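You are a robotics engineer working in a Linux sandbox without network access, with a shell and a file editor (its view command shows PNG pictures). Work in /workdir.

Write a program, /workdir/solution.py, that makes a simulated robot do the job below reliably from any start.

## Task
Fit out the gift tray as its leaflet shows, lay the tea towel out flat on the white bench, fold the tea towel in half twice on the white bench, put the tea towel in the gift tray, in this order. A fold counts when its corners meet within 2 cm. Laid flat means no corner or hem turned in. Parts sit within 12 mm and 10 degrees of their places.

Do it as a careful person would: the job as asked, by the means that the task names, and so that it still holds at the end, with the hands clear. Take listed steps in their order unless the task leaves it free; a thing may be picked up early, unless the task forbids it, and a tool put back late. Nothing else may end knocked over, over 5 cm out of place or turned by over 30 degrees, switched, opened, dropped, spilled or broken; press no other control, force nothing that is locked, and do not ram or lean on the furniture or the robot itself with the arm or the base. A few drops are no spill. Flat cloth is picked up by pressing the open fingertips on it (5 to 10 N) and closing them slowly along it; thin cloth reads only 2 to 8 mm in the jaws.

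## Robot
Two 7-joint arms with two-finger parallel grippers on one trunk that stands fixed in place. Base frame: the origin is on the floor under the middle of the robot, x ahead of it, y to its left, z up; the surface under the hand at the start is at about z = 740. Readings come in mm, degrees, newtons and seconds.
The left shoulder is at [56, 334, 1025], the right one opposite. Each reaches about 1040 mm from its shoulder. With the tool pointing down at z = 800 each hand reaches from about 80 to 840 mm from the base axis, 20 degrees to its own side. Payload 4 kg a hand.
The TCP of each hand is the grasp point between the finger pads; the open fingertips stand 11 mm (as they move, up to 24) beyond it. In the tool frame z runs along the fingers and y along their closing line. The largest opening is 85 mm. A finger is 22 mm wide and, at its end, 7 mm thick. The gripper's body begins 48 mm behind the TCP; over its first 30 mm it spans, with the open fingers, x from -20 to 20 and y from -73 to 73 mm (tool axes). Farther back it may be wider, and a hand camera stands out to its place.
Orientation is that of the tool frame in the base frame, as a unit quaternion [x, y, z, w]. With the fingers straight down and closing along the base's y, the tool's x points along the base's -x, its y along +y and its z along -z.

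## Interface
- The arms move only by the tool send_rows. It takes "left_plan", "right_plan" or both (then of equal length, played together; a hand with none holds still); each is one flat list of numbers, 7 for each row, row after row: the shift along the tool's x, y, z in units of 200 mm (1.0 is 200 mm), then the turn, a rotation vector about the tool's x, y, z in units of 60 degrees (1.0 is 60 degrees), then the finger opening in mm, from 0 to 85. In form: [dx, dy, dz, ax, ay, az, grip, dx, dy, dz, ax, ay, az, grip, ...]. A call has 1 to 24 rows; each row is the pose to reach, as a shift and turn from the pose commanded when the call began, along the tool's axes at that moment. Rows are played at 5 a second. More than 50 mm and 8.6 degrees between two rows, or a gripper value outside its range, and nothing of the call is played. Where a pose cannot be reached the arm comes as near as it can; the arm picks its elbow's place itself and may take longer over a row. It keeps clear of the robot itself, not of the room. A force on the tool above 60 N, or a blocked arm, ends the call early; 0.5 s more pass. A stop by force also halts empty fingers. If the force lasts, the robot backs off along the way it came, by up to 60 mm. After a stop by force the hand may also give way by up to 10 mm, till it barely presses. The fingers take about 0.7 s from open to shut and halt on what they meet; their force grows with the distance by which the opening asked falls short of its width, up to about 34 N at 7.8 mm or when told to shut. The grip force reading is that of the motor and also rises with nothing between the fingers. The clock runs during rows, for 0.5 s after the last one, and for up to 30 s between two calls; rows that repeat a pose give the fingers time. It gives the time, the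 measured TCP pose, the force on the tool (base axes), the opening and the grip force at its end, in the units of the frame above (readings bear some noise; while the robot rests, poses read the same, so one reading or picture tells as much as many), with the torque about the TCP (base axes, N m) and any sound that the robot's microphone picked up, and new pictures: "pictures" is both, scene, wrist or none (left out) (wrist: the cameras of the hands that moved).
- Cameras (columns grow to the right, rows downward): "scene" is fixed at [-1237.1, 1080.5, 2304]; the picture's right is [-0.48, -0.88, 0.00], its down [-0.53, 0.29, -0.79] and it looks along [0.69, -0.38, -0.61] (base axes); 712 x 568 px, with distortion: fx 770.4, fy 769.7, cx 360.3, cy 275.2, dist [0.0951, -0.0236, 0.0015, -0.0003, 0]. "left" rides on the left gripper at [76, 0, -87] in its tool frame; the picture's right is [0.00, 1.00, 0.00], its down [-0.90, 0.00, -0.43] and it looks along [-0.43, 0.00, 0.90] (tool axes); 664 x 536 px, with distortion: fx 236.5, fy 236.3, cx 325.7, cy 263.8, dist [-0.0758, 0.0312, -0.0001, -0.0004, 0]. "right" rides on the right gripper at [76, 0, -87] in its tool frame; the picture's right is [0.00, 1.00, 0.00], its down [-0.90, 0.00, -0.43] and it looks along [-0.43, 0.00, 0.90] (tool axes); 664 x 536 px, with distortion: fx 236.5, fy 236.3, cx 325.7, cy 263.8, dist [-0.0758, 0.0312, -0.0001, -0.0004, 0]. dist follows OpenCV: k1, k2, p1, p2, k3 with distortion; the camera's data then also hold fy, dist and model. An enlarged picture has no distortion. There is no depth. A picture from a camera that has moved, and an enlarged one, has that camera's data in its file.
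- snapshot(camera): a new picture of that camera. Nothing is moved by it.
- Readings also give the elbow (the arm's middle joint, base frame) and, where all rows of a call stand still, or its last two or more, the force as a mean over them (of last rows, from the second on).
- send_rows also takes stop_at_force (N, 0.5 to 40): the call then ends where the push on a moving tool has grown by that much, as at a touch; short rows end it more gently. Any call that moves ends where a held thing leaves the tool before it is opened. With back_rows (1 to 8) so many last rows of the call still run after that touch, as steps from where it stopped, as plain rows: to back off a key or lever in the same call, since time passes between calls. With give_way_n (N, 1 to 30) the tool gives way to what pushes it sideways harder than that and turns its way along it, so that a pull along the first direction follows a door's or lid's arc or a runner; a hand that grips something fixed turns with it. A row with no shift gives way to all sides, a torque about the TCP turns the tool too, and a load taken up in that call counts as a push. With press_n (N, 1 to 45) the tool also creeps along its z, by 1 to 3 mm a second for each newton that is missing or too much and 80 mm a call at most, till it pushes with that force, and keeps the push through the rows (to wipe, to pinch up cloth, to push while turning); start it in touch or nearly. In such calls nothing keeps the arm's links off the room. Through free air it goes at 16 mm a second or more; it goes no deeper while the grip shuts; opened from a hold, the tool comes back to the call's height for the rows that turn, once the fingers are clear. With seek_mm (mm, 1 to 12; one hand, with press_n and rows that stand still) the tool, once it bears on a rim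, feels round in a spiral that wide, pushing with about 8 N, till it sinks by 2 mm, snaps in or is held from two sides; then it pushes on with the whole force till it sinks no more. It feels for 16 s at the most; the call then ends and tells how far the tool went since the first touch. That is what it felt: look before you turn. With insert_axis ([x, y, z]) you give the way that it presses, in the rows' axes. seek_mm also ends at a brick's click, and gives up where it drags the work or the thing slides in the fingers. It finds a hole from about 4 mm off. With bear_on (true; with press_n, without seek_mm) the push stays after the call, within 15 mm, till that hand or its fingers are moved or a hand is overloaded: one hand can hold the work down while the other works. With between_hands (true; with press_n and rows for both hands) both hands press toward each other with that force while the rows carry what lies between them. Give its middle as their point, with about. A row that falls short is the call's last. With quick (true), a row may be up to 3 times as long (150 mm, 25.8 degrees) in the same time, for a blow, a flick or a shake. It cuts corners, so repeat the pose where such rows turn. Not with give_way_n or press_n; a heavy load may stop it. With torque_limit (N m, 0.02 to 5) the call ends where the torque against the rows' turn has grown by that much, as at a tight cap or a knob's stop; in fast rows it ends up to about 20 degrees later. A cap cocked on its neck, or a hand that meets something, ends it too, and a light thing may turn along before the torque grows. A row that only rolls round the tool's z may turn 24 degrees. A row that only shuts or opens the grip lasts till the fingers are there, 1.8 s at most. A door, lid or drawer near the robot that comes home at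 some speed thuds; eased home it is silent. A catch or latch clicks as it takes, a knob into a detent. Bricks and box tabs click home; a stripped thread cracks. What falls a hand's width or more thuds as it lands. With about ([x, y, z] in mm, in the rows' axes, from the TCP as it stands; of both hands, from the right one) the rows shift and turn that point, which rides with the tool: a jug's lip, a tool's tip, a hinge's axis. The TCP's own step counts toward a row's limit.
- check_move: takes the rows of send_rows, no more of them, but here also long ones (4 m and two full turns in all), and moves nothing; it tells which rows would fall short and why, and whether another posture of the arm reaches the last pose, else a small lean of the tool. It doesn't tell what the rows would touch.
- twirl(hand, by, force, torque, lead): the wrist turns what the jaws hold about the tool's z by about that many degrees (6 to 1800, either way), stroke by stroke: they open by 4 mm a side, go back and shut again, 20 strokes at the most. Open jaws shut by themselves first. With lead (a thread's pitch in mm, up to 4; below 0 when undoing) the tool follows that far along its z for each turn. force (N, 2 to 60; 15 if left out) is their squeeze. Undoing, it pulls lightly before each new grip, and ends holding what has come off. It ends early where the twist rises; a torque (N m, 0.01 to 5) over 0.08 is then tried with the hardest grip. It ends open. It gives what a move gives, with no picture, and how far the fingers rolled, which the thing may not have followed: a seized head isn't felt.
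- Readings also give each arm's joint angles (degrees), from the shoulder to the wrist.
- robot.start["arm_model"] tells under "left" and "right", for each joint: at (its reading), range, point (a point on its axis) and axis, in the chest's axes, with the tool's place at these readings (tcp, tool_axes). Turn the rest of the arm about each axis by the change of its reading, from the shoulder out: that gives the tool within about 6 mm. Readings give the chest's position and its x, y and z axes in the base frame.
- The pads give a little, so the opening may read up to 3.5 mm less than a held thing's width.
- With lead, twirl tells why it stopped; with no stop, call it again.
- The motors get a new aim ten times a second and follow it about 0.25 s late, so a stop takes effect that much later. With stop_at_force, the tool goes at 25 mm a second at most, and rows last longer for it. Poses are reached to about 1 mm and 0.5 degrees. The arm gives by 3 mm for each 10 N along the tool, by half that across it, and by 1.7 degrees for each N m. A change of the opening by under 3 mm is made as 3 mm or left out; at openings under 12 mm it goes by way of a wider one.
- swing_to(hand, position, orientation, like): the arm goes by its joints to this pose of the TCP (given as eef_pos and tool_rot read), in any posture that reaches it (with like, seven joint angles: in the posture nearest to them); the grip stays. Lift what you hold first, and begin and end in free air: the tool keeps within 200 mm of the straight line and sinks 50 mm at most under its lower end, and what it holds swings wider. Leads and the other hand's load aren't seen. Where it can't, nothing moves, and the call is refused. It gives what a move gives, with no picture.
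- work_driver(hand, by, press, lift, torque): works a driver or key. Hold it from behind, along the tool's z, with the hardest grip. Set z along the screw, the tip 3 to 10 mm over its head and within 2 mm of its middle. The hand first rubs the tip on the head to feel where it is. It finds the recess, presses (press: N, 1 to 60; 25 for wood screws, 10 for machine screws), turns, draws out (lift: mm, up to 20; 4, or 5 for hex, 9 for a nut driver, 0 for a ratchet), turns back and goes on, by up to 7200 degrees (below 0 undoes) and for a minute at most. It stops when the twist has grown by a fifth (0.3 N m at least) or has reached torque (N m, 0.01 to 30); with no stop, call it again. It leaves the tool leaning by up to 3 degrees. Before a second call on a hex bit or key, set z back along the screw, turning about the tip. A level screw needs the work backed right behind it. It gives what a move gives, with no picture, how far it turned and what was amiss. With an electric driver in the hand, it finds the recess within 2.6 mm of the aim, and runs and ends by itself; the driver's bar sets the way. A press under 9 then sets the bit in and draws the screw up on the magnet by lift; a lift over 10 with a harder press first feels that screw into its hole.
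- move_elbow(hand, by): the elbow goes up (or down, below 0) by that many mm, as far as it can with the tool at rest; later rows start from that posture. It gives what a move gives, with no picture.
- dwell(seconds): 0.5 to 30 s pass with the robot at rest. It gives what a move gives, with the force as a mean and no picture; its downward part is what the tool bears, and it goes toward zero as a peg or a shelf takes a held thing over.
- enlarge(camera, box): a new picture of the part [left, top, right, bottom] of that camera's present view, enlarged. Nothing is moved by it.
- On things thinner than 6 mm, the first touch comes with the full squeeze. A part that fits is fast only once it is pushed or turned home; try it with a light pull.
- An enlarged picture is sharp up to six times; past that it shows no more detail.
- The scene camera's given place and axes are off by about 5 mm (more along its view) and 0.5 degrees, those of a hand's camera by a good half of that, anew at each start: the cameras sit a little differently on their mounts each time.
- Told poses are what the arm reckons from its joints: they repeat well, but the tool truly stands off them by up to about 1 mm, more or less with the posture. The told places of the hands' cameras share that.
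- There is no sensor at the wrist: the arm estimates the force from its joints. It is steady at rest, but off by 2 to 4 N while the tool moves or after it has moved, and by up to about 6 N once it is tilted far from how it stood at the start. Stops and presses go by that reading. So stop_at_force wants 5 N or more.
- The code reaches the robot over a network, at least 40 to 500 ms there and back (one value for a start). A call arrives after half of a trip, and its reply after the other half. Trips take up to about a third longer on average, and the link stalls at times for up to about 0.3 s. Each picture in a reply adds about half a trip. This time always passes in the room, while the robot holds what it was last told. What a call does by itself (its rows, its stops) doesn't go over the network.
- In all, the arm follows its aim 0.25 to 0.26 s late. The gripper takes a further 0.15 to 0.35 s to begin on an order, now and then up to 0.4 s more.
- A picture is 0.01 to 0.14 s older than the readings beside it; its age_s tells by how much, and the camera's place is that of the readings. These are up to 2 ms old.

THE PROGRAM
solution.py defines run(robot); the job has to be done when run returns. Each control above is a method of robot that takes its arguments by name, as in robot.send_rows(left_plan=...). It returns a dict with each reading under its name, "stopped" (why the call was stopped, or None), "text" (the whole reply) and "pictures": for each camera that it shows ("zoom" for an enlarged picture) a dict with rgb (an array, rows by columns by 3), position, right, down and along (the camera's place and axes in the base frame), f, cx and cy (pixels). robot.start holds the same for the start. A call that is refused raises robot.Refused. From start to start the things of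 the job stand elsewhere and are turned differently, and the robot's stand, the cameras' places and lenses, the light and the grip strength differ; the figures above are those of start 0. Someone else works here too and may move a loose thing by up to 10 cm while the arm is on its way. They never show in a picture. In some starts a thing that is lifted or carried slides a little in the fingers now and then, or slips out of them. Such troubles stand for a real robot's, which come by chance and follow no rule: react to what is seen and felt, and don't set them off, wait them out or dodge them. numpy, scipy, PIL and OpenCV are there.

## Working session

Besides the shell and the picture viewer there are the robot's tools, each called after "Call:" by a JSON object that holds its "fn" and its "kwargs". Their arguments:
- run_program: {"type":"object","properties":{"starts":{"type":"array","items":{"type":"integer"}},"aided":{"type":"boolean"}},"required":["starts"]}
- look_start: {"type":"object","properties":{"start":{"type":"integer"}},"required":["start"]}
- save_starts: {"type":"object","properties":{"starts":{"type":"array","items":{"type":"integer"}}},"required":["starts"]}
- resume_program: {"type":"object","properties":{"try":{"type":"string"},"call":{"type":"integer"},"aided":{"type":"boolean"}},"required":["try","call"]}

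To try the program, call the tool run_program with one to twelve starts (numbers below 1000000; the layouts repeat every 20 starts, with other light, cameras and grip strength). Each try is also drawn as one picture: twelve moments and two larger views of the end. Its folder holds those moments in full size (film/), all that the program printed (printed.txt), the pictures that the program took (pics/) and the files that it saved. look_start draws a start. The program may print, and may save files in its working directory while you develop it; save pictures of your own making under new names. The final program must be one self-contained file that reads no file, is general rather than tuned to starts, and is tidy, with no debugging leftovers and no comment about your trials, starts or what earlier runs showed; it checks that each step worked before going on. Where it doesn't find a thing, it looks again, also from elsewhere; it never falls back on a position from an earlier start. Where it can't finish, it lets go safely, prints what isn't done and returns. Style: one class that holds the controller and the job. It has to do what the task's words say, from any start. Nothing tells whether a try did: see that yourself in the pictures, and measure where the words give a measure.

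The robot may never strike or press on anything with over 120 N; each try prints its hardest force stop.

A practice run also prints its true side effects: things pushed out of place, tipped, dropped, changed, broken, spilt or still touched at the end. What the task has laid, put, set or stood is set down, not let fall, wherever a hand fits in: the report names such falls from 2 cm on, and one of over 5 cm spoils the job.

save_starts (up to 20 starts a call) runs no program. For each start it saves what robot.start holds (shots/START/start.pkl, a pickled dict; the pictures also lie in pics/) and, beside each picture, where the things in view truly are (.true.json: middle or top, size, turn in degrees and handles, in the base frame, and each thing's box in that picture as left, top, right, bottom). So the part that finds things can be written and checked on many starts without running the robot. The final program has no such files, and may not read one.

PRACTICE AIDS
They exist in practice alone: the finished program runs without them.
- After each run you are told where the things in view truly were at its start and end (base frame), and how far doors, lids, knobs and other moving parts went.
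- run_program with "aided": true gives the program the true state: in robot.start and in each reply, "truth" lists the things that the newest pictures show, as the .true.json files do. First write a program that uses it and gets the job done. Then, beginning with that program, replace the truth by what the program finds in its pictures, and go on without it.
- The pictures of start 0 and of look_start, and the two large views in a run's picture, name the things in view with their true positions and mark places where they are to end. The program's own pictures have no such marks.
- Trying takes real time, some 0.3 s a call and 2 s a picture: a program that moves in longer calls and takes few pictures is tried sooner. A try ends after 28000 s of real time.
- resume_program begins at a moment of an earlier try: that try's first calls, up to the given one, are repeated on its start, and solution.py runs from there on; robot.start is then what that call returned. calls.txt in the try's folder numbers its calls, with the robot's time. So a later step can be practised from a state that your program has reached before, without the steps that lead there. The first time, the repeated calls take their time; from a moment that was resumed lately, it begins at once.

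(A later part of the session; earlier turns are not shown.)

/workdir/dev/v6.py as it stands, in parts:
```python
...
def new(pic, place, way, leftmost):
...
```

```bash
cd /workdir; ls runs/062_start206 runs/062_start206/pics | tr '\n' ' ' | cut -c1-2500; echo; awk '{printf "%s:%s:%s ", $1,$2,substr($4,1,4)}' runs/062_start206/calls.txt | cut -c1-3500; cat runs/062_start206/pics/$(ls runs/062_start206/pics | grep json | tail -1) | cut -c1-700
```

```text
runs/062_start206: calls.txt film film.png pics printed.txt solution.py  runs/062_start206/pics: 000_left.json 000_left.png 000_right.json 000_right.png 000_scene.json 000_scene.png 007_left.json 007_left.png 011_right.json 011_right.png 014_zoom.json 014_zoom.png 016_zoom.json 016_zoom.png 019_zoom.json 019_zoom.png 024_zoom.json 024_zoom.png 026_zoom.json 026_zoom.png 029_zoom.json 029_zoom.png 031_zoom.json 031_zoom.png 034_left.json 034_left.png 037_zoom.json 037_zoom.png 044_zoom.json 044_zoom.png 054_zoom.json 054_zoom.png 064_left.json 064_left.png 067_zoom.json 067_zoom.png 069_zoom.json 069_zoom.png 076_zoom.json 076_zoom.png 083_zoom.json 083_zoom.png 091_left.json 091_left.png 093_zoom.json 093_zoom.png 095_zoom.json 095_zoom.png 101_zoom.json 101_zoom.png 108_zoom.json 108_zoom.png 114_left.json 114_left.png 116_zoom.json 116_zoom.png 119_zoom.json 119_zoom.png 126_left.json 126_left.png 128_zoom.json 128_zoom.png 130_zoom.json 130_zoom.png 137_left.json 137_left.png 139_zoom.json 139_zoom.png 141_zoom.json 141_zoom.png 148_left.json 148_left.png 151_zoom.json 151_zoom.png 153_zoom.json 153_zoom.png 160_left.json 160_left.png 162_zoom.json 162_zoom.png 164_zoom.json 164_zoom.png 171_left.json 171_left.png 173_zoom.json 173_zoom.png 175_zoom.json 175_zoom.png 182_left.json 182_left.png 184_zoom.json 184_zoom.png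 186_zoom.json 186_zoom.png 193_left.json 193_left.png 195_zoom.json 195_zoom.png 197_zoom.json 197_zoom.png 204_left.json 204_left.png 206_zoom.json 206_zoom.png 208_zoom.json 208_zoom.png 215_left.json 215_left.png 217_zoom.json 217_zoom.png 219_zoom.json 219_zoom.png 226_left.json 226_left.png 228_zoom.json 228_zoom.png 230_zoom.json 230_zoom.png 237_left.json 237_left.png 239_zoom.json 239_zoom.png 241_zoom.json 241_zoom.png 

1:1.5:send 2:9.6:swin 3:17.6:swin 4:19.4:send 5:19.9:snap 6:24.6:send 7:27.1:send 8:27.5:snap 9:31.7:send 10:32.1:enla 11:36.3:send 12:36.7:enla 13:40.8:send 14:41.3:enla 15:45.6:send 16:51.1:send 17:51.5:enla 18:55.5:send 19:55.9:enla 20:60.1:send 21:60.5:enla 22:64.7:send 23:65.2:enla 24:70.2:send 25:70.6:snap 26:73.2:send 27:73.5:enla 28:75.9:send 29:78.8:send 30:80.8:send 31:85.6:send 32:86.0:enla 33:88.0:send 34:90.1:send 35:93.1:send 36:96.0:send 37:97.7:send 38:101.1:send 39:103.2:send 40:103.6:enla 41:106.0:send 42:108.5:send 43:109.8:send 44:112.1:send 45:114.6:send 46:115.7:send 47:120.5:send 48:121.0:snap 49:124.2:send 50:124.6:enla 51:126.6:send 52:127.1:enla 53:129.3:send 54:132.2:send 55:134.3:send 56:140.0:send 57:140.4:enla 58:142.1:send 59:144.7:send 60:146.5:send 61:149.4:send 62:151.4:send 63:151.9:enla 64:154.5:send 65:157.1:send 66:158.2:send 67:162.9:send 68:166.8:swin 69:167.2:snap 70:170.0:send 71:170.4:enla 72:172.4:send 73:172.9:enla 74:175.3:send 75:178.3:send 76:180.3:send 77:185.6:send 78:186.0:enla 79:187.6:send 80:190.1:send 81:191.9:send 82:194.7:send 83:196.6:send 84:197.0:enla 85:199.3:send 86:201.8:send 87:202.9:send 88:207.6:send 89:208.0:snap 90:211.1:send 91:211.6:enla 92:213.5:send 93:213.9:enla 94:216.2:send 95:219.1:send 96:221.0:send 97:223.7:send 98:226.0:send 99:226.5:snap 100:229.5:send 101:229.9:enla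 102:231.8:send 103:232.3:enla 104:234.6:send 105:237.5:send 106:239.5:send 107:242.2:send 108:244.4:send 109:244.8:snap 110:247.9:send 111:248.3:enla 112:250.2:send 113:250.7:enla 114:253.0:send 115:256.0:send 116:258.1:send 117:260.8:send 118:263.1:send 119:263.5:snap 120:266.5:send 121:267.0:enla 122:269.0:send 123:269.5:enla 124:271.8:send 125:274.7:send 126:276.9:send 127:279.4:send 128:281.7:send 129:282.1:snap 130:285.1:send 131:285.6:enla 132:287.5:send 133:287.9:enla 134:290.1:send 135:293.1:send 136:295.0:send 137:297.7:send 138:300.0:send 139:300.4:snap 140:303.4:send 141:303.8:enla 142:305.8:send 143:306.3:enla 144:308.6:send 145:311.4:send 146:313.5:send 147:316.3:send 148:318.6:send 149:319.1:snap 150:322.1:send 151:322.5:enla 152:324.6:send 153:325.0:enla 154:327.3:send 155:330.3:send 156:332.3:send 157:334.9:send 158:337.2:send 159:337.6:snap 160:340.6:send 161:341.0:enla 162:343.2:send 163:343.6:enla 164:345.9:send 165:348.9:send 166:351.0:send 167:353.5:send 168:355.8:send 169:356.1:snap 170:359.1:send 171:359.6:enla 172:361.6:send 173:362.0:enla 174:364.3:send 175:367.2:send 176:369.3:send 177:371.8:send 178:374.2:send 179:374.6:snap 180:377.7:send 181:378.1:enla 182:380.0:send 183:380.4:enla 184:382.7:send 185:385.6:send 186:387.6:send 187:390.2:send 188:392.5:send 189:392.9:snap 190:395.9:send 191:396.3:enla 192:398.3:send 193:398.7:enla 194:401.0:send 195:403.9:send 196:406.0:send 197:408.6:send 198:410.9:send 199:411.3:snap 200:414.5:send 201:414.9:enla 202:416.9:send 203:417.3:enla 204:419.6:send 205:422.5:send 206:424.4:send 207:426.9:send 208:429.5:send 
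{"position": [345.4, 589.8, 958.3], "right": [0.1075, -0.9942, -0.0026], "down": [-0.8946, -0.098, 0.4359], "along": [-0.4336, -0.0446, -0.9], "f": 448.8, "cx": 323.1, "cy": 485.1, "age_s": 0.046}
```

View /workdir/runs/062_start206/film.png

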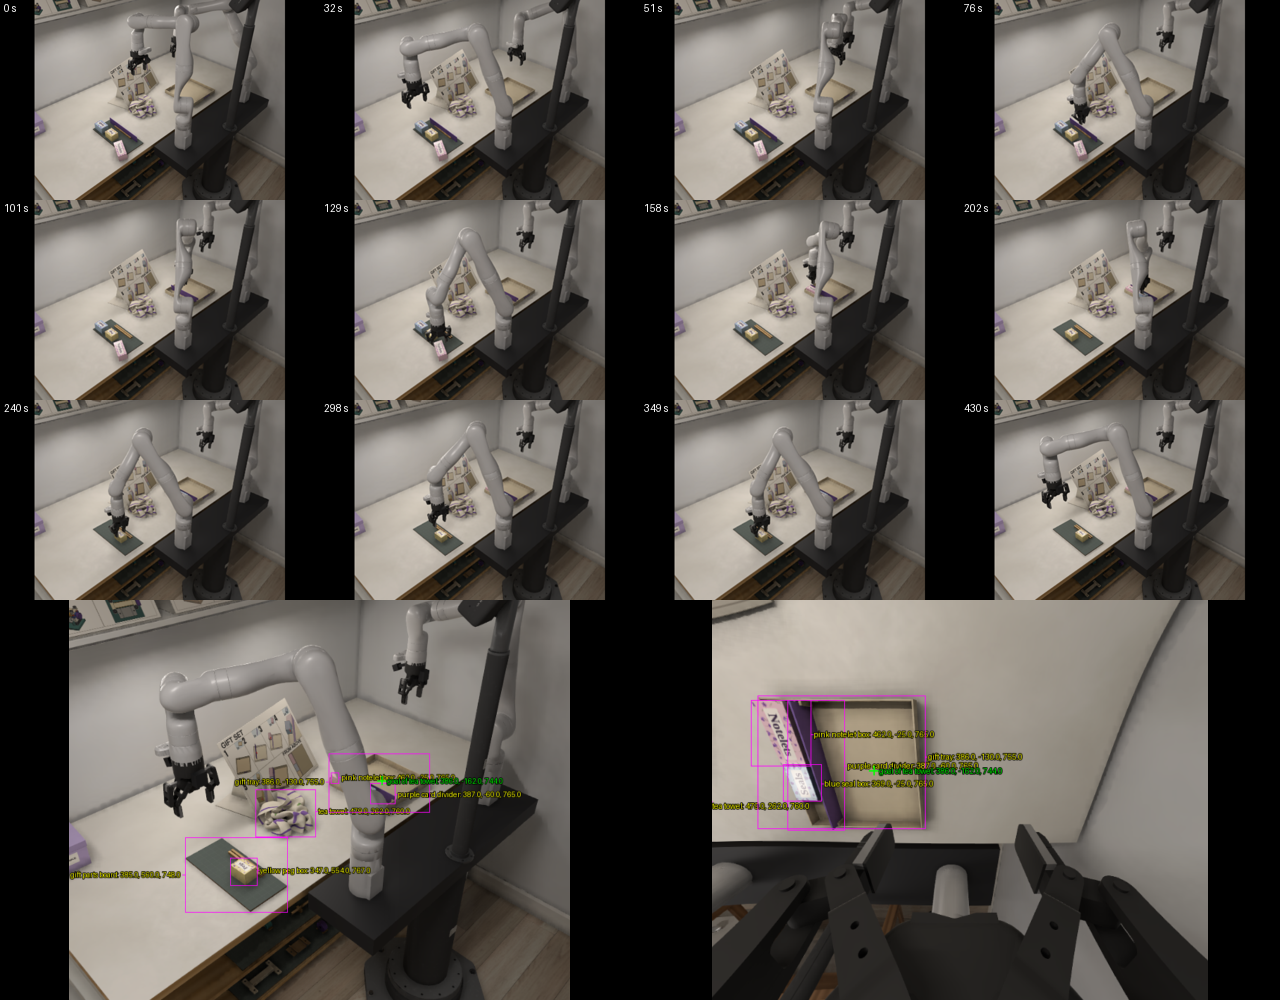

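```bash
cd /workdir; cat runs/062_start206/printed.txt | head -50; sed -n 80,130p runs/062_start206/calls.txt | cut -c1-220; ls runs/062_start206/pics | head -80
```

```text
Stopped: the yellow box isn't at its place. Not done: fit out the gift tray, lay the tea towel out flat, fold it in half twice, put it in the gift tray.
80 190.1 s send_rows
81 191.9 s send_rows
82 194.7 s send_rows
83 196.6 s send_rows
84 197.0 s enlarge
85 199.3 s send_rows
86 201.8 s send_rows
87 202.9 s send_rows
88 207.6 s send_rows
89 208.0 s snapshot
90 211.1 s send_rows
91 211.6 s enlarge
92 213.5 s send_rows
93 213.9 s enlarge
94 216.2 s send_rows
95 219.1 s send_rows
96 221.0 s send_rows
97 223.7 s send_rows
98 226.0 s send_rows
99 226.5 s snapshot
100 229.5 s send_rows
101 229.9 s enlarge
102 231.8 s send_rows
103 232.3 s enlarge
104 234.6 s send_rows
105 237.5 s send_rows
106 239.5 s send_rows
107 242.2 s send_rows
108 244.4 s send_rows
109 244.8 s snapshot
110 247.9 s send_rows
111 248.3 s enlarge
112 250.2 s send_rows
113 250.7 s enlarge
114 253.0 s send_rows
115 256.0 s send_rows
116 258.1 s send_rows
117 260.8 s send_rows
118 263.1 s send_rows
119 263.5 s snapshot
120 266.5 s send_rows
121 267.0 s enlarge
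122 269.0 s send_rows
123 269.5 s enlarge
124 271.8 s send_rows
125 274.7 s send_rows
126 276.9 s send_rows
127 279.4 s send_rows
128 281.7 s send_rows
129 282.1 s snapshot
130 285.1 s send_rows
000_left.json
000_left.png
000_right.json
000_right.png
000_scene.json
000_scene.png
007_left.json
007_left.png
011_right.json
011_right.png
014_zoom.json
014_zoom.png
016_zoom.json
016_zoom.png
019_zoom.json
019_zoom.png
024_zoom.json
024_zoom.png
026_zoom.json
026_zoom.png
029_zoom.json
029_zoom.png
031_zoom.json
031_zoom.png
034_left.json
034_left.png
037_zoom.json
037_zoom.png
044_zoom.json
044_zoom.png
054_zoom.json
054_zoom.png
064_left.json
064_left.png
067_zoom.json
067_zoom.png
069_zoom.json
069_zoom.png
076_zoom.json
076_zoom.png
083_zoom.json
083_zoom.png
091_left.json
091_left.png
093_zoom.json
093_zoom.png
095_zoom.json
095_zoom.png
101_zoom.json
101_zoom.png
108_zoom.json
108_zoom.png
114_left.json
114_left.png
116_zoom.json
116_zoom.png
119_zoom.json
119_zoom.png
126_left.json
126_left.png
128_zoom.json
128_zoom.png
130_zoom.json
130_zoom.png
137_left.json
137_left.png
139_zoom.json
139_zoom.png
141_zoom.json
141_zoom.png
148_left.json
148_left.png
151_zoom.json
151_zoom.png
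153_zoom.json
153_zoom.png
160_left.json
160_left.png
162_zoom.json
162_zoom.png
```

```bash
cd /workdir/dev; cat p/2tray.py
```

```text
    # The tray and its parts

    def in_tray(self, x, y, z):
        return vec(self.tray + x * heading(self.skew) + y * heading(self.skew + 90), z)

    def survey(self):
        """Finds the tray, and with it the errors of the hands' cameras."""
        self.move({hand: [self.shifted(hand, vec(min(0, 430 - self.at[hand][0]), 0, max(0, 1080 - self.at[hand][2])))]
                   for hand in HANDS})
        self.swing('right', *PARKED['right'])
        self.swing('left', *camera_pose((480, 150), 1200, 180))
        self.search_tray()
        self.park('left')
        self.view(self.tray + (60, 0), 1130, hand='right')
        for hand in ('right', 'left'):
            views = [self.view(self.tray - 35 * heading(yaw), 1075, yaw, VIEW, hand) for yaw in (270, 180, 90)]
            fix, centre, angle, count = calibrate(views, self.tray, self.skew)
            if count > 45:
                self.fix[hand], self.tray, self.skew = fix, centre, angle
            if hand == 'right':
                self.park(hand)

    def search_tray(self):
        for place in ((480, 60), (520, -120), (450, 300)):
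            pic, places = self.view(place, 1200), raster((450, place[1] - 50), (300, 450), 4)
            contrast, centre, angle = best_rectangle(beige(tints(pic, places, RIM - 4, 0.6)), places,
                                                     (TRAY + 6, TRAY + 6), range(-40, 45, 5), 24, 2)
            if contrast > 0.5:
                self.tray, self.skew = centre, angle
                return
        raise Stuck("the gift tray wasn't found")

    def rim_seen(self, pic):
        """Measures the tray anew; tells whether it is in the picture."""
        centre, angle, points = fit_rim(pic, self.tray, self.skew, False)
        seen = np.bincount(points[:, 2].astype(int) % 2, minlength=2).min() > 2
        if seen:
            self.tray, self.skew = centre, angle
        return seen

    def view_tray(self):
        self.park('right')
        for yaw in (180, 150, 210):
            pic = self.view(self.in_tray(30, 40, 0)[:2], 1075, yaw + self.skew, VIEW)
            if self.rim_seen(pic):
                return pic
            self.search_tray()
        raise Stuck("the gift tray's rim can't be measured")

    def overviews(self):
        """Wide pictures of the bench, the parts' side first, each with the places in it that a hand can get at."""
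        for dx, dy in ((90, 680), (40, 250), (10, 560), (40, 800), (60, 0)):
            place = self.tray + (dx, dy)
            places = raster((self.tray[0] + 50, place[1]), (270, 390), 3)
            yield self.view(place, 1200), places, self.clear_of_leaflet(places)

    def clear_of_leaflet(self, places):
        x, y = np.moveaxis(places - self.tray, -1, 0)
        return (x < 90) | (y > 640) | (np.maximum(np.abs(x), np.abs(y)) < TRAY / 2 + 10)

    def carry(self, hand, z, x, y):
        """Lifts the hand's load to z and takes it over that place of the tray; tells whether it is still held."""
        here, goal = self.tip(hand), self.in_tray(x, y, z)
        way = [self.shifted(hand, UP * 25), self.shifted(hand, UP * (z - here[2]))] * int(here[2] < z)
        if here[1] > goal[1] + 300:
            way.append(pose((max(goal[0], 420), here[1] - 100, z), 180 + self.skew))
            way.append(pose((max(goal[0], 420), goal[1] + 200, z), 180 + self.skew))
        return self.go(hand, *way, pose(goal, 180 + self.skew), rest=1) and self.holding(hand)

    def take(self, hand, top, axes, depth, opening, widths):
        """Grips the thing whose top has that middle; tells whether something within those widths is in the fingers."""
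        grasp = top + (depth - TIP) * axes[:, 2]
        self.go(hand, (grasp - 45 * axes[:, 2], axes, opening), rest=2)
        if self.go(hand, (grasp, axes), step=15, rest=1, stop_at_force=12):
            self.play({hand: [self.shifted(hand, 0, BOX_GRIP * (widths[0] > BOX_GRIP))] * 3})
            if widths[0] < self.width(hand) < widths[1]:
                return True
        self.let_go(hand, opening)
        return False

    def find_divider(self):
        """The middle of the divider's top, its bearing, and whether it stands."""
        for pic, places, allowed in self.overviews():
            contrast, centre, angle = max((best_rectangle(purple(tints(pic, places, z, 0.6)) & allowed, places, size, range(-90, 90, 3), 10, 10)
                                           for z, size in ((PART_TOP - 7, (255, 8)), (BENCH + 8, (255, 36)))), key=lambda fit: fit[0])
            z = PART_TOP
            for _ in range(3 * (contrast > 0.45)):
                pic = self.view(centre - 35 * heading(180 + angle), 1075, 180 + angle, VIEW)
                guess, (centre, angle, length, width) = centre, fit_divider(pic, centre, angle, z)
                if abs(length - DIVIDER) < 10 and np.linalg.norm(centre - guess) < 15 and (width < 20 or z < PART_TOP):
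                    return vec(centre, z), wrapped(angle, 0, 180), width < 20
                if width > 20:
                    z = np.clip(pic['position'][2] - (pic['position'][2] - z) * DIVIDER / length, BENCH + 3, PART_TOP - 1)
        raise Stuck("the divider wasn't found")

    def raise_divider(self, top, angle):
        """Picks up the fallen divider by its edges and passes it to the right hand; tells whether that holds it."""
        aside = (top[:2] - self.tray) @ heading(self.skew + 90)
        off_wall = aside - np.sign(aside) * TRAY / 2
        if abs(off_wall) < 42:
            drag = (np.sign(off_wall) * 48 - off_wall) * heading(self.skew + 90)
            self.stroke({'left': (*pose(top, 180 + angle), 0)}, {'left': drag})
            return False
        place = top[:2] - 80 * heading(angle)
        self.go('left', (*pose(vec(place, top[2] + 30), 180 + angle), 54), rest=2)
        self.go('left', pose(vec(place, top[2] + 2), 180 + angle), step=12, stop_at_force=12)
        self.play({'left': [self.shifted('left', 0, opening) for opening in [54] * 6 + [49, 44, BOX_GRIP, BOX_GRIP]]}, press_n=7)
        passed, inset = False, np.clip(top[2] + 2 - self.tip('left')[2], 4, 18)
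        if self.holding('left') and self.carry('left', 880, -60, 135):
            self.go('left', pose(self.in_tray(-60, 135, 900), 180 + self.skew, 0, -45), rest=1)
            along, across, normal = self.axes['left'].T
            axes = np.column_stack([along, normal, -across])
            top = self.tip('left') - inset * normal + 105 * along + PART_HEIGHT / 2 * across
            self.go('right', (top + 160 * across, axes))
            passed = self.holding('left') and self.take('right', top, axes, 17, 26, (0.8, 5.5))
        if self.holding('left') and not passed:
            self.park('right')
            self.set_aside(0)
        self.let_go('left', 56)
        self.park('left')
        return passed

    def is_down(self, x, y):
        """Feels with a light press whether the part at that place of the tray is all the way down."""
        self.go('left', (*pose(self.in_tray(x, y, PART_TOP + 40), 180 + self.skew), 0), rest=2)
        self.go('left', pose(self.in_tray(x, y, PART_TOP + 1), 180 + self.skew), step=12, stop_at_force=12)
        down = self.tip('left')[2] < PART_TOP + 4
        self.go('left', self.shifted('left', 40 * UP))
        return down

    def divider_shows(self, pic):
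        slot = self.in_tray(0, SLOT, 0)[:2]
        centre, angle, length, width = fit_divider(pic, slot, self.skew)
        return length > 230 and width < 20 and abs((centre - slot) @ heading(self.skew + 90)) < 6 and abs(angle - self.skew) < 3

    def seat_divider(self, hand, offset):
        """Presses the divider, held that far from its middle, down lightly and jiggles it into its slots."""
        yaw = 180 + self.skew
        middle, k = self.in_tray(offset, SLOT, 800), np.arange(10)
        self.go(hand, pose(middle, yaw), rest=2)
        self.play({hand: [self.shifted(hand, 0)] * 6}, press_n=6)
        for size in (1, 1.7, 2.4, 3, 3, 4, 5, 6):
            if self.tip(hand)[2] < 775 or self.width(hand) < 1:
                break
            k += 10
            waves = size * np.sin(2 * np.pi * k[:, None] / (10, 6, 14))
            self.play({hand: [(vec(middle[:2] + wave[:2], self.at[hand][2]), downward(yaw + 0.3 * wave[2]), 0) for wave in waves]}, press_n=6)
        self.play({hand: [self.shifted(hand, 0)] * 4}, press_n=10)

    def fit_in_divider(self):
        for offset in (0, 0, 0, 20, -20, 0, 45, -45, 0, 0):
            top, angle, stands = self.find_divider()
            hand, offset = ('left', offset) if stands else ('right', 25)
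            if (self.take(hand, top + vec(offset * heading(angle), 0), downward(180 + angle), 17, 13, (0.8, 5.5)) if stands
                    else self.raise_divider(top, angle)):
                if self.carry(hand, 850, offset, SLOT):
                    self.rim_seen(self.picture(hand, WIDE))
                    self.seat_divider(hand, offset)
                self.let_go(hand, 16)
            if self.divider_shows(self.view_tray()) and self.is_down(-100, SLOT) and self.is_down(100, SLOT):
                return
        raise Stuck("the divider isn't in its slots")

    def measure_box(self, colour, centre, angle):
        """Looks closely at a box from both sides: the middle and axes of its upper face, and whether that is its lid."""
        pics = []
        for aside in (35, -35):
            yaw, places = wrapped(angle, 180, 180), raster(centre, 130, 2)
            pics.append(self.view(centre + aside * heading(yaw + 90), 960, yaw, CLOSE))
            contrast, centre, angle = spot_box(pics[-1], colour, places, PART_TOP, self.clear_of_leaflet(places))
            if contrast < 0.25:
                return None
        *face, contrast = fit_box(pics, colour, centre, angle)
        return face if contrast > 0.3 and face[1][2, 2] > 0.7 else None

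    def find_box(self, colour):
        for pic, places, allowed in self.overviews():
            contrast, centre, angle = spot_box(pic, colour, places, PART_TOP, allowed)
            face = contrast > 0.22 and self.measure_box(colour, centre, angle)
            if face:
                return face
        raise Stuck(f"the {colour} box wasn't found")

    def box_shows(self, pic, colour):
        goal = self.in_tray(BOXES[colour][1], BOX_ROW, 0)[:2]
        contrast, centre, _ = spot_box(pic, colour, raster(goal, 90, 2), PART_TOP)
        return contrast > 0.2 and np.linalg.norm(centre - goal) < 10

    def set_aside(self, roll):
        """Sets the left hand's load down in the tray's wide bay; rolled far enough, a box topples onto another face."""
        self.go('left', pose(self.in_tray(0, -68, 835), 180 + self.skew, 0, roll), rest=1)
        self.go('left', pose(self.in_tray(0, -68, TRAY_FLOOR), 180 + self.skew, 0, roll), step=12, stop_at_force=12)

    def lower_box(self, colour):
        """Lowers the held box where the bay has most room for it and slides it to its place."""
        _, place, entry = BOXES[colour]
        yaw = 180 + self.skew
        for dx, dy in ((0, 0), (-4, -1), (4, -1), (0, -3), (-8, 0), (8, 0)):
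            self.go('left', pose(self.in_tray(entry[0] + dx, entry[1] + dy, 828), yaw), rest=1)
            if not self.holding('left'):
                return
            if self.go('left', pose(self.in_tray(entry[0] + dx, entry[1] + dy, 788), yaw), step=12, stop_at_force=12):
                self.go('left', pose(self.in_tray(entry[0] + dx, BOX_ROW, 788), yaw), pose(self.in_tray(place, BOX_ROW, 788), yaw), step=10)
                return
            self.go('left', self.shifted('left', UP * (830 - self.tip('left')[2])))
        self.set_aside(0)

    def push_box(self, colour, middle):
        """Pushes a box that stands in the narrow bay along it to its place."""
        length, place, _ = BOXES[colour]
        off = (middle - self.in_tray(place, BOX_ROW, 0))[:2] @ heading(self.skew)
        end, yaw = place + np.sign(off) * (length / 2 + 11), 180 + self.skew
        start = self.in_tray(end + off + 8 * np.sign(off), BOX_ROW, RIM + 4)
        self.go('left', (*pose(start + 40 * UP, yaw), 0), rest=2)
        if self.go('left', pose(start, yaw), step=12, stop_at_force=12):
            self.go('left', pose(self.in_tray(end, BOX_ROW, RIM + 4), yaw), step=8, stop_at_force=12)
        self.let_go('left', 0)

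    def fit_in_box(self, colour):
        for _ in range(12):
            middle, face, printed = self.find_box(colour)
            yaw = wrapped(bearing(face[:, 0]), 180, 180)
            lean, roll = np.degrees(np.arcsin(face[:2, 2] @ np.transpose([-heading(yaw), heading(yaw + 90)])))
            axes = min((downward(yaw, share * lean, share * roll * (abs(roll) > 12)) for share in (1, 0.5, 0)),
                       key=lambda axes: strain('left', middle - 55 * axes[:, 2], axes, 700))
            in_bay = np.linalg.norm((middle - self.in_tray(0, BOX_ROW, 0))[:2] / (150, 30)) < 1
            depth = np.clip(middle[2] - PART_TOP - 1, 6, 13) if in_bay else 13
            if in_bay and printed and middle[2] < PART_TOP + 5:
                self.push_box(colour, middle)
            elif not self.take('left', middle, axes, depth, 62, (46 if printed else 38, 53)):
                continue
            elif not printed:
                if self.carry('left', 855, 0, -68):
                    self.set_aside(-58)
                self.let_go('left', self.width('left') + 8)
                continue
            else:
                if self.carry('left', 850, *BOXES[colour][2]):
                    self.rim_seen(self.picture('left', WIDE))
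                    self.lower_box(colour)
                self.let_go('left', 56)
            if self.box_shows(self.view_tray(), colour) and self.is_down(BOXES[colour][1], BOX_ROW):
                return
        raise Stuck(f"the {colour} box isn't at its place")
```

```bash
cd /workdir/dev; cat p/9run.py; wc -l p/*.py; cat ../runs/062_start20{1,8,9}/printed.txt
```

```text
def run(robot):
    job = GiftJob(robot)
    try:
        job.work()
    except (Stuck, robot.Refused) as trouble:
        print(f"Stopped: {trouble}. Not done: {', '.join(STEPS[job.done:])}.")
        job.give_up()
  542 p/0head.py
  129 p/1move.py
  245 p/2tray.py
  620 p/3towel.py
    9 p/9run.py
 1545 total
At 771 s, the tea towel was lost on the way; trying again.
At 1387 s, the twice folded tea towel's corners don't meet (51 mm); trying again.
At 1978 s, the twice folded tea towel's corners don't meet (52 mm); trying again.
At 2075 s, the hanging tea towel's lowest corner wasn't seen; trying again.
At 2476 s, the tea towel was lost on the way; trying again.
Stopped: the tea towel was lost on the way. Not done: fold it in half twice, put it in the gift tray.
At 394 s, the tea towel was lost on the way; trying again.
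At 952 s, the tea towel wasn't pinched up; trying again.
At 1138 s, the tea towel wasn't pinched up; trying again.
At 1246 s, opposite corners of the tea towel weren't found; trying again.
At 1721 s, the twice folded tea towel's corners don't meet (71 mm); trying again.
At 2061 s, the tea towel's corners have come apart in the gift tray (29 mm); trying again.
At 2286 s, the tea towel was lost on the way; trying again.
At 2348 s, the hanging tea towel's lowest corner wasn't seen; trying again.
Stopped: the tea towel doesn't lie flat in the gift tray. Not done: put it in the gift tray.
At 603 s, the tea towel lies out of reach; trying again.
At 1126 s, the hanging tea towel's lowest corner wasn't gripped; trying again.
At 1530 s, the twice folded tea towel's corners don't meet (51 mm); trying again.
At 2026 s, the twice folded tea towel's corners don't meet (40 mm); trying again.
Stopped: the tea towel doesn't lie flat in the gift tray. Not done: put it in the gift tray.
```

```bash
cd /workdir/runs/062_start206/pics; python3 -c "
from PIL import Image
fs=['091_left','093_zoom','095_zoom','114_left','116_zoom','119_zoom','126_left','128_zoom','130_zoom']
W=Image.new('RGB',(1800,1500))
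for i,f in enumerate(fs):
    im=Image.open(f+'.png'); im.thumbnail((600,500)); W.paste(im,((i%3)*600,(i//3)*500))
W.save('/tmp/a.png')
"; ls ..; cat ../*.txt | grep -v send_rows | grep -v enlarge | head -60
```

```text
calls.txt
film
film.png
pics
printed.txt
solution.py
2 9.6 s swing_to
3 17.6 s swing_to
5 19.9 s snapshot
8 27.5 s snapshot
25 70.6 s snapshot
48 121.0 s snapshot
68 166.8 s swing_to
69 167.2 s snapshot
89 208.0 s snapshot
99 226.5 s snapshot
109 244.8 s snapshot
119 263.5 s snapshot
129 282.1 s snapshot
139 300.4 s snapshot
149 319.1 s snapshot
159 337.6 s snapshot
169 356.1 s snapshot
179 374.6 s snapshot
189 392.9 s snapshot
199 411.3 s snapshot
Stopped: the yellow box isn't at its place. Not done: fit out the gift tray, lay the tea towel out flat, fold it in half twice, put it in the gift tray.
```

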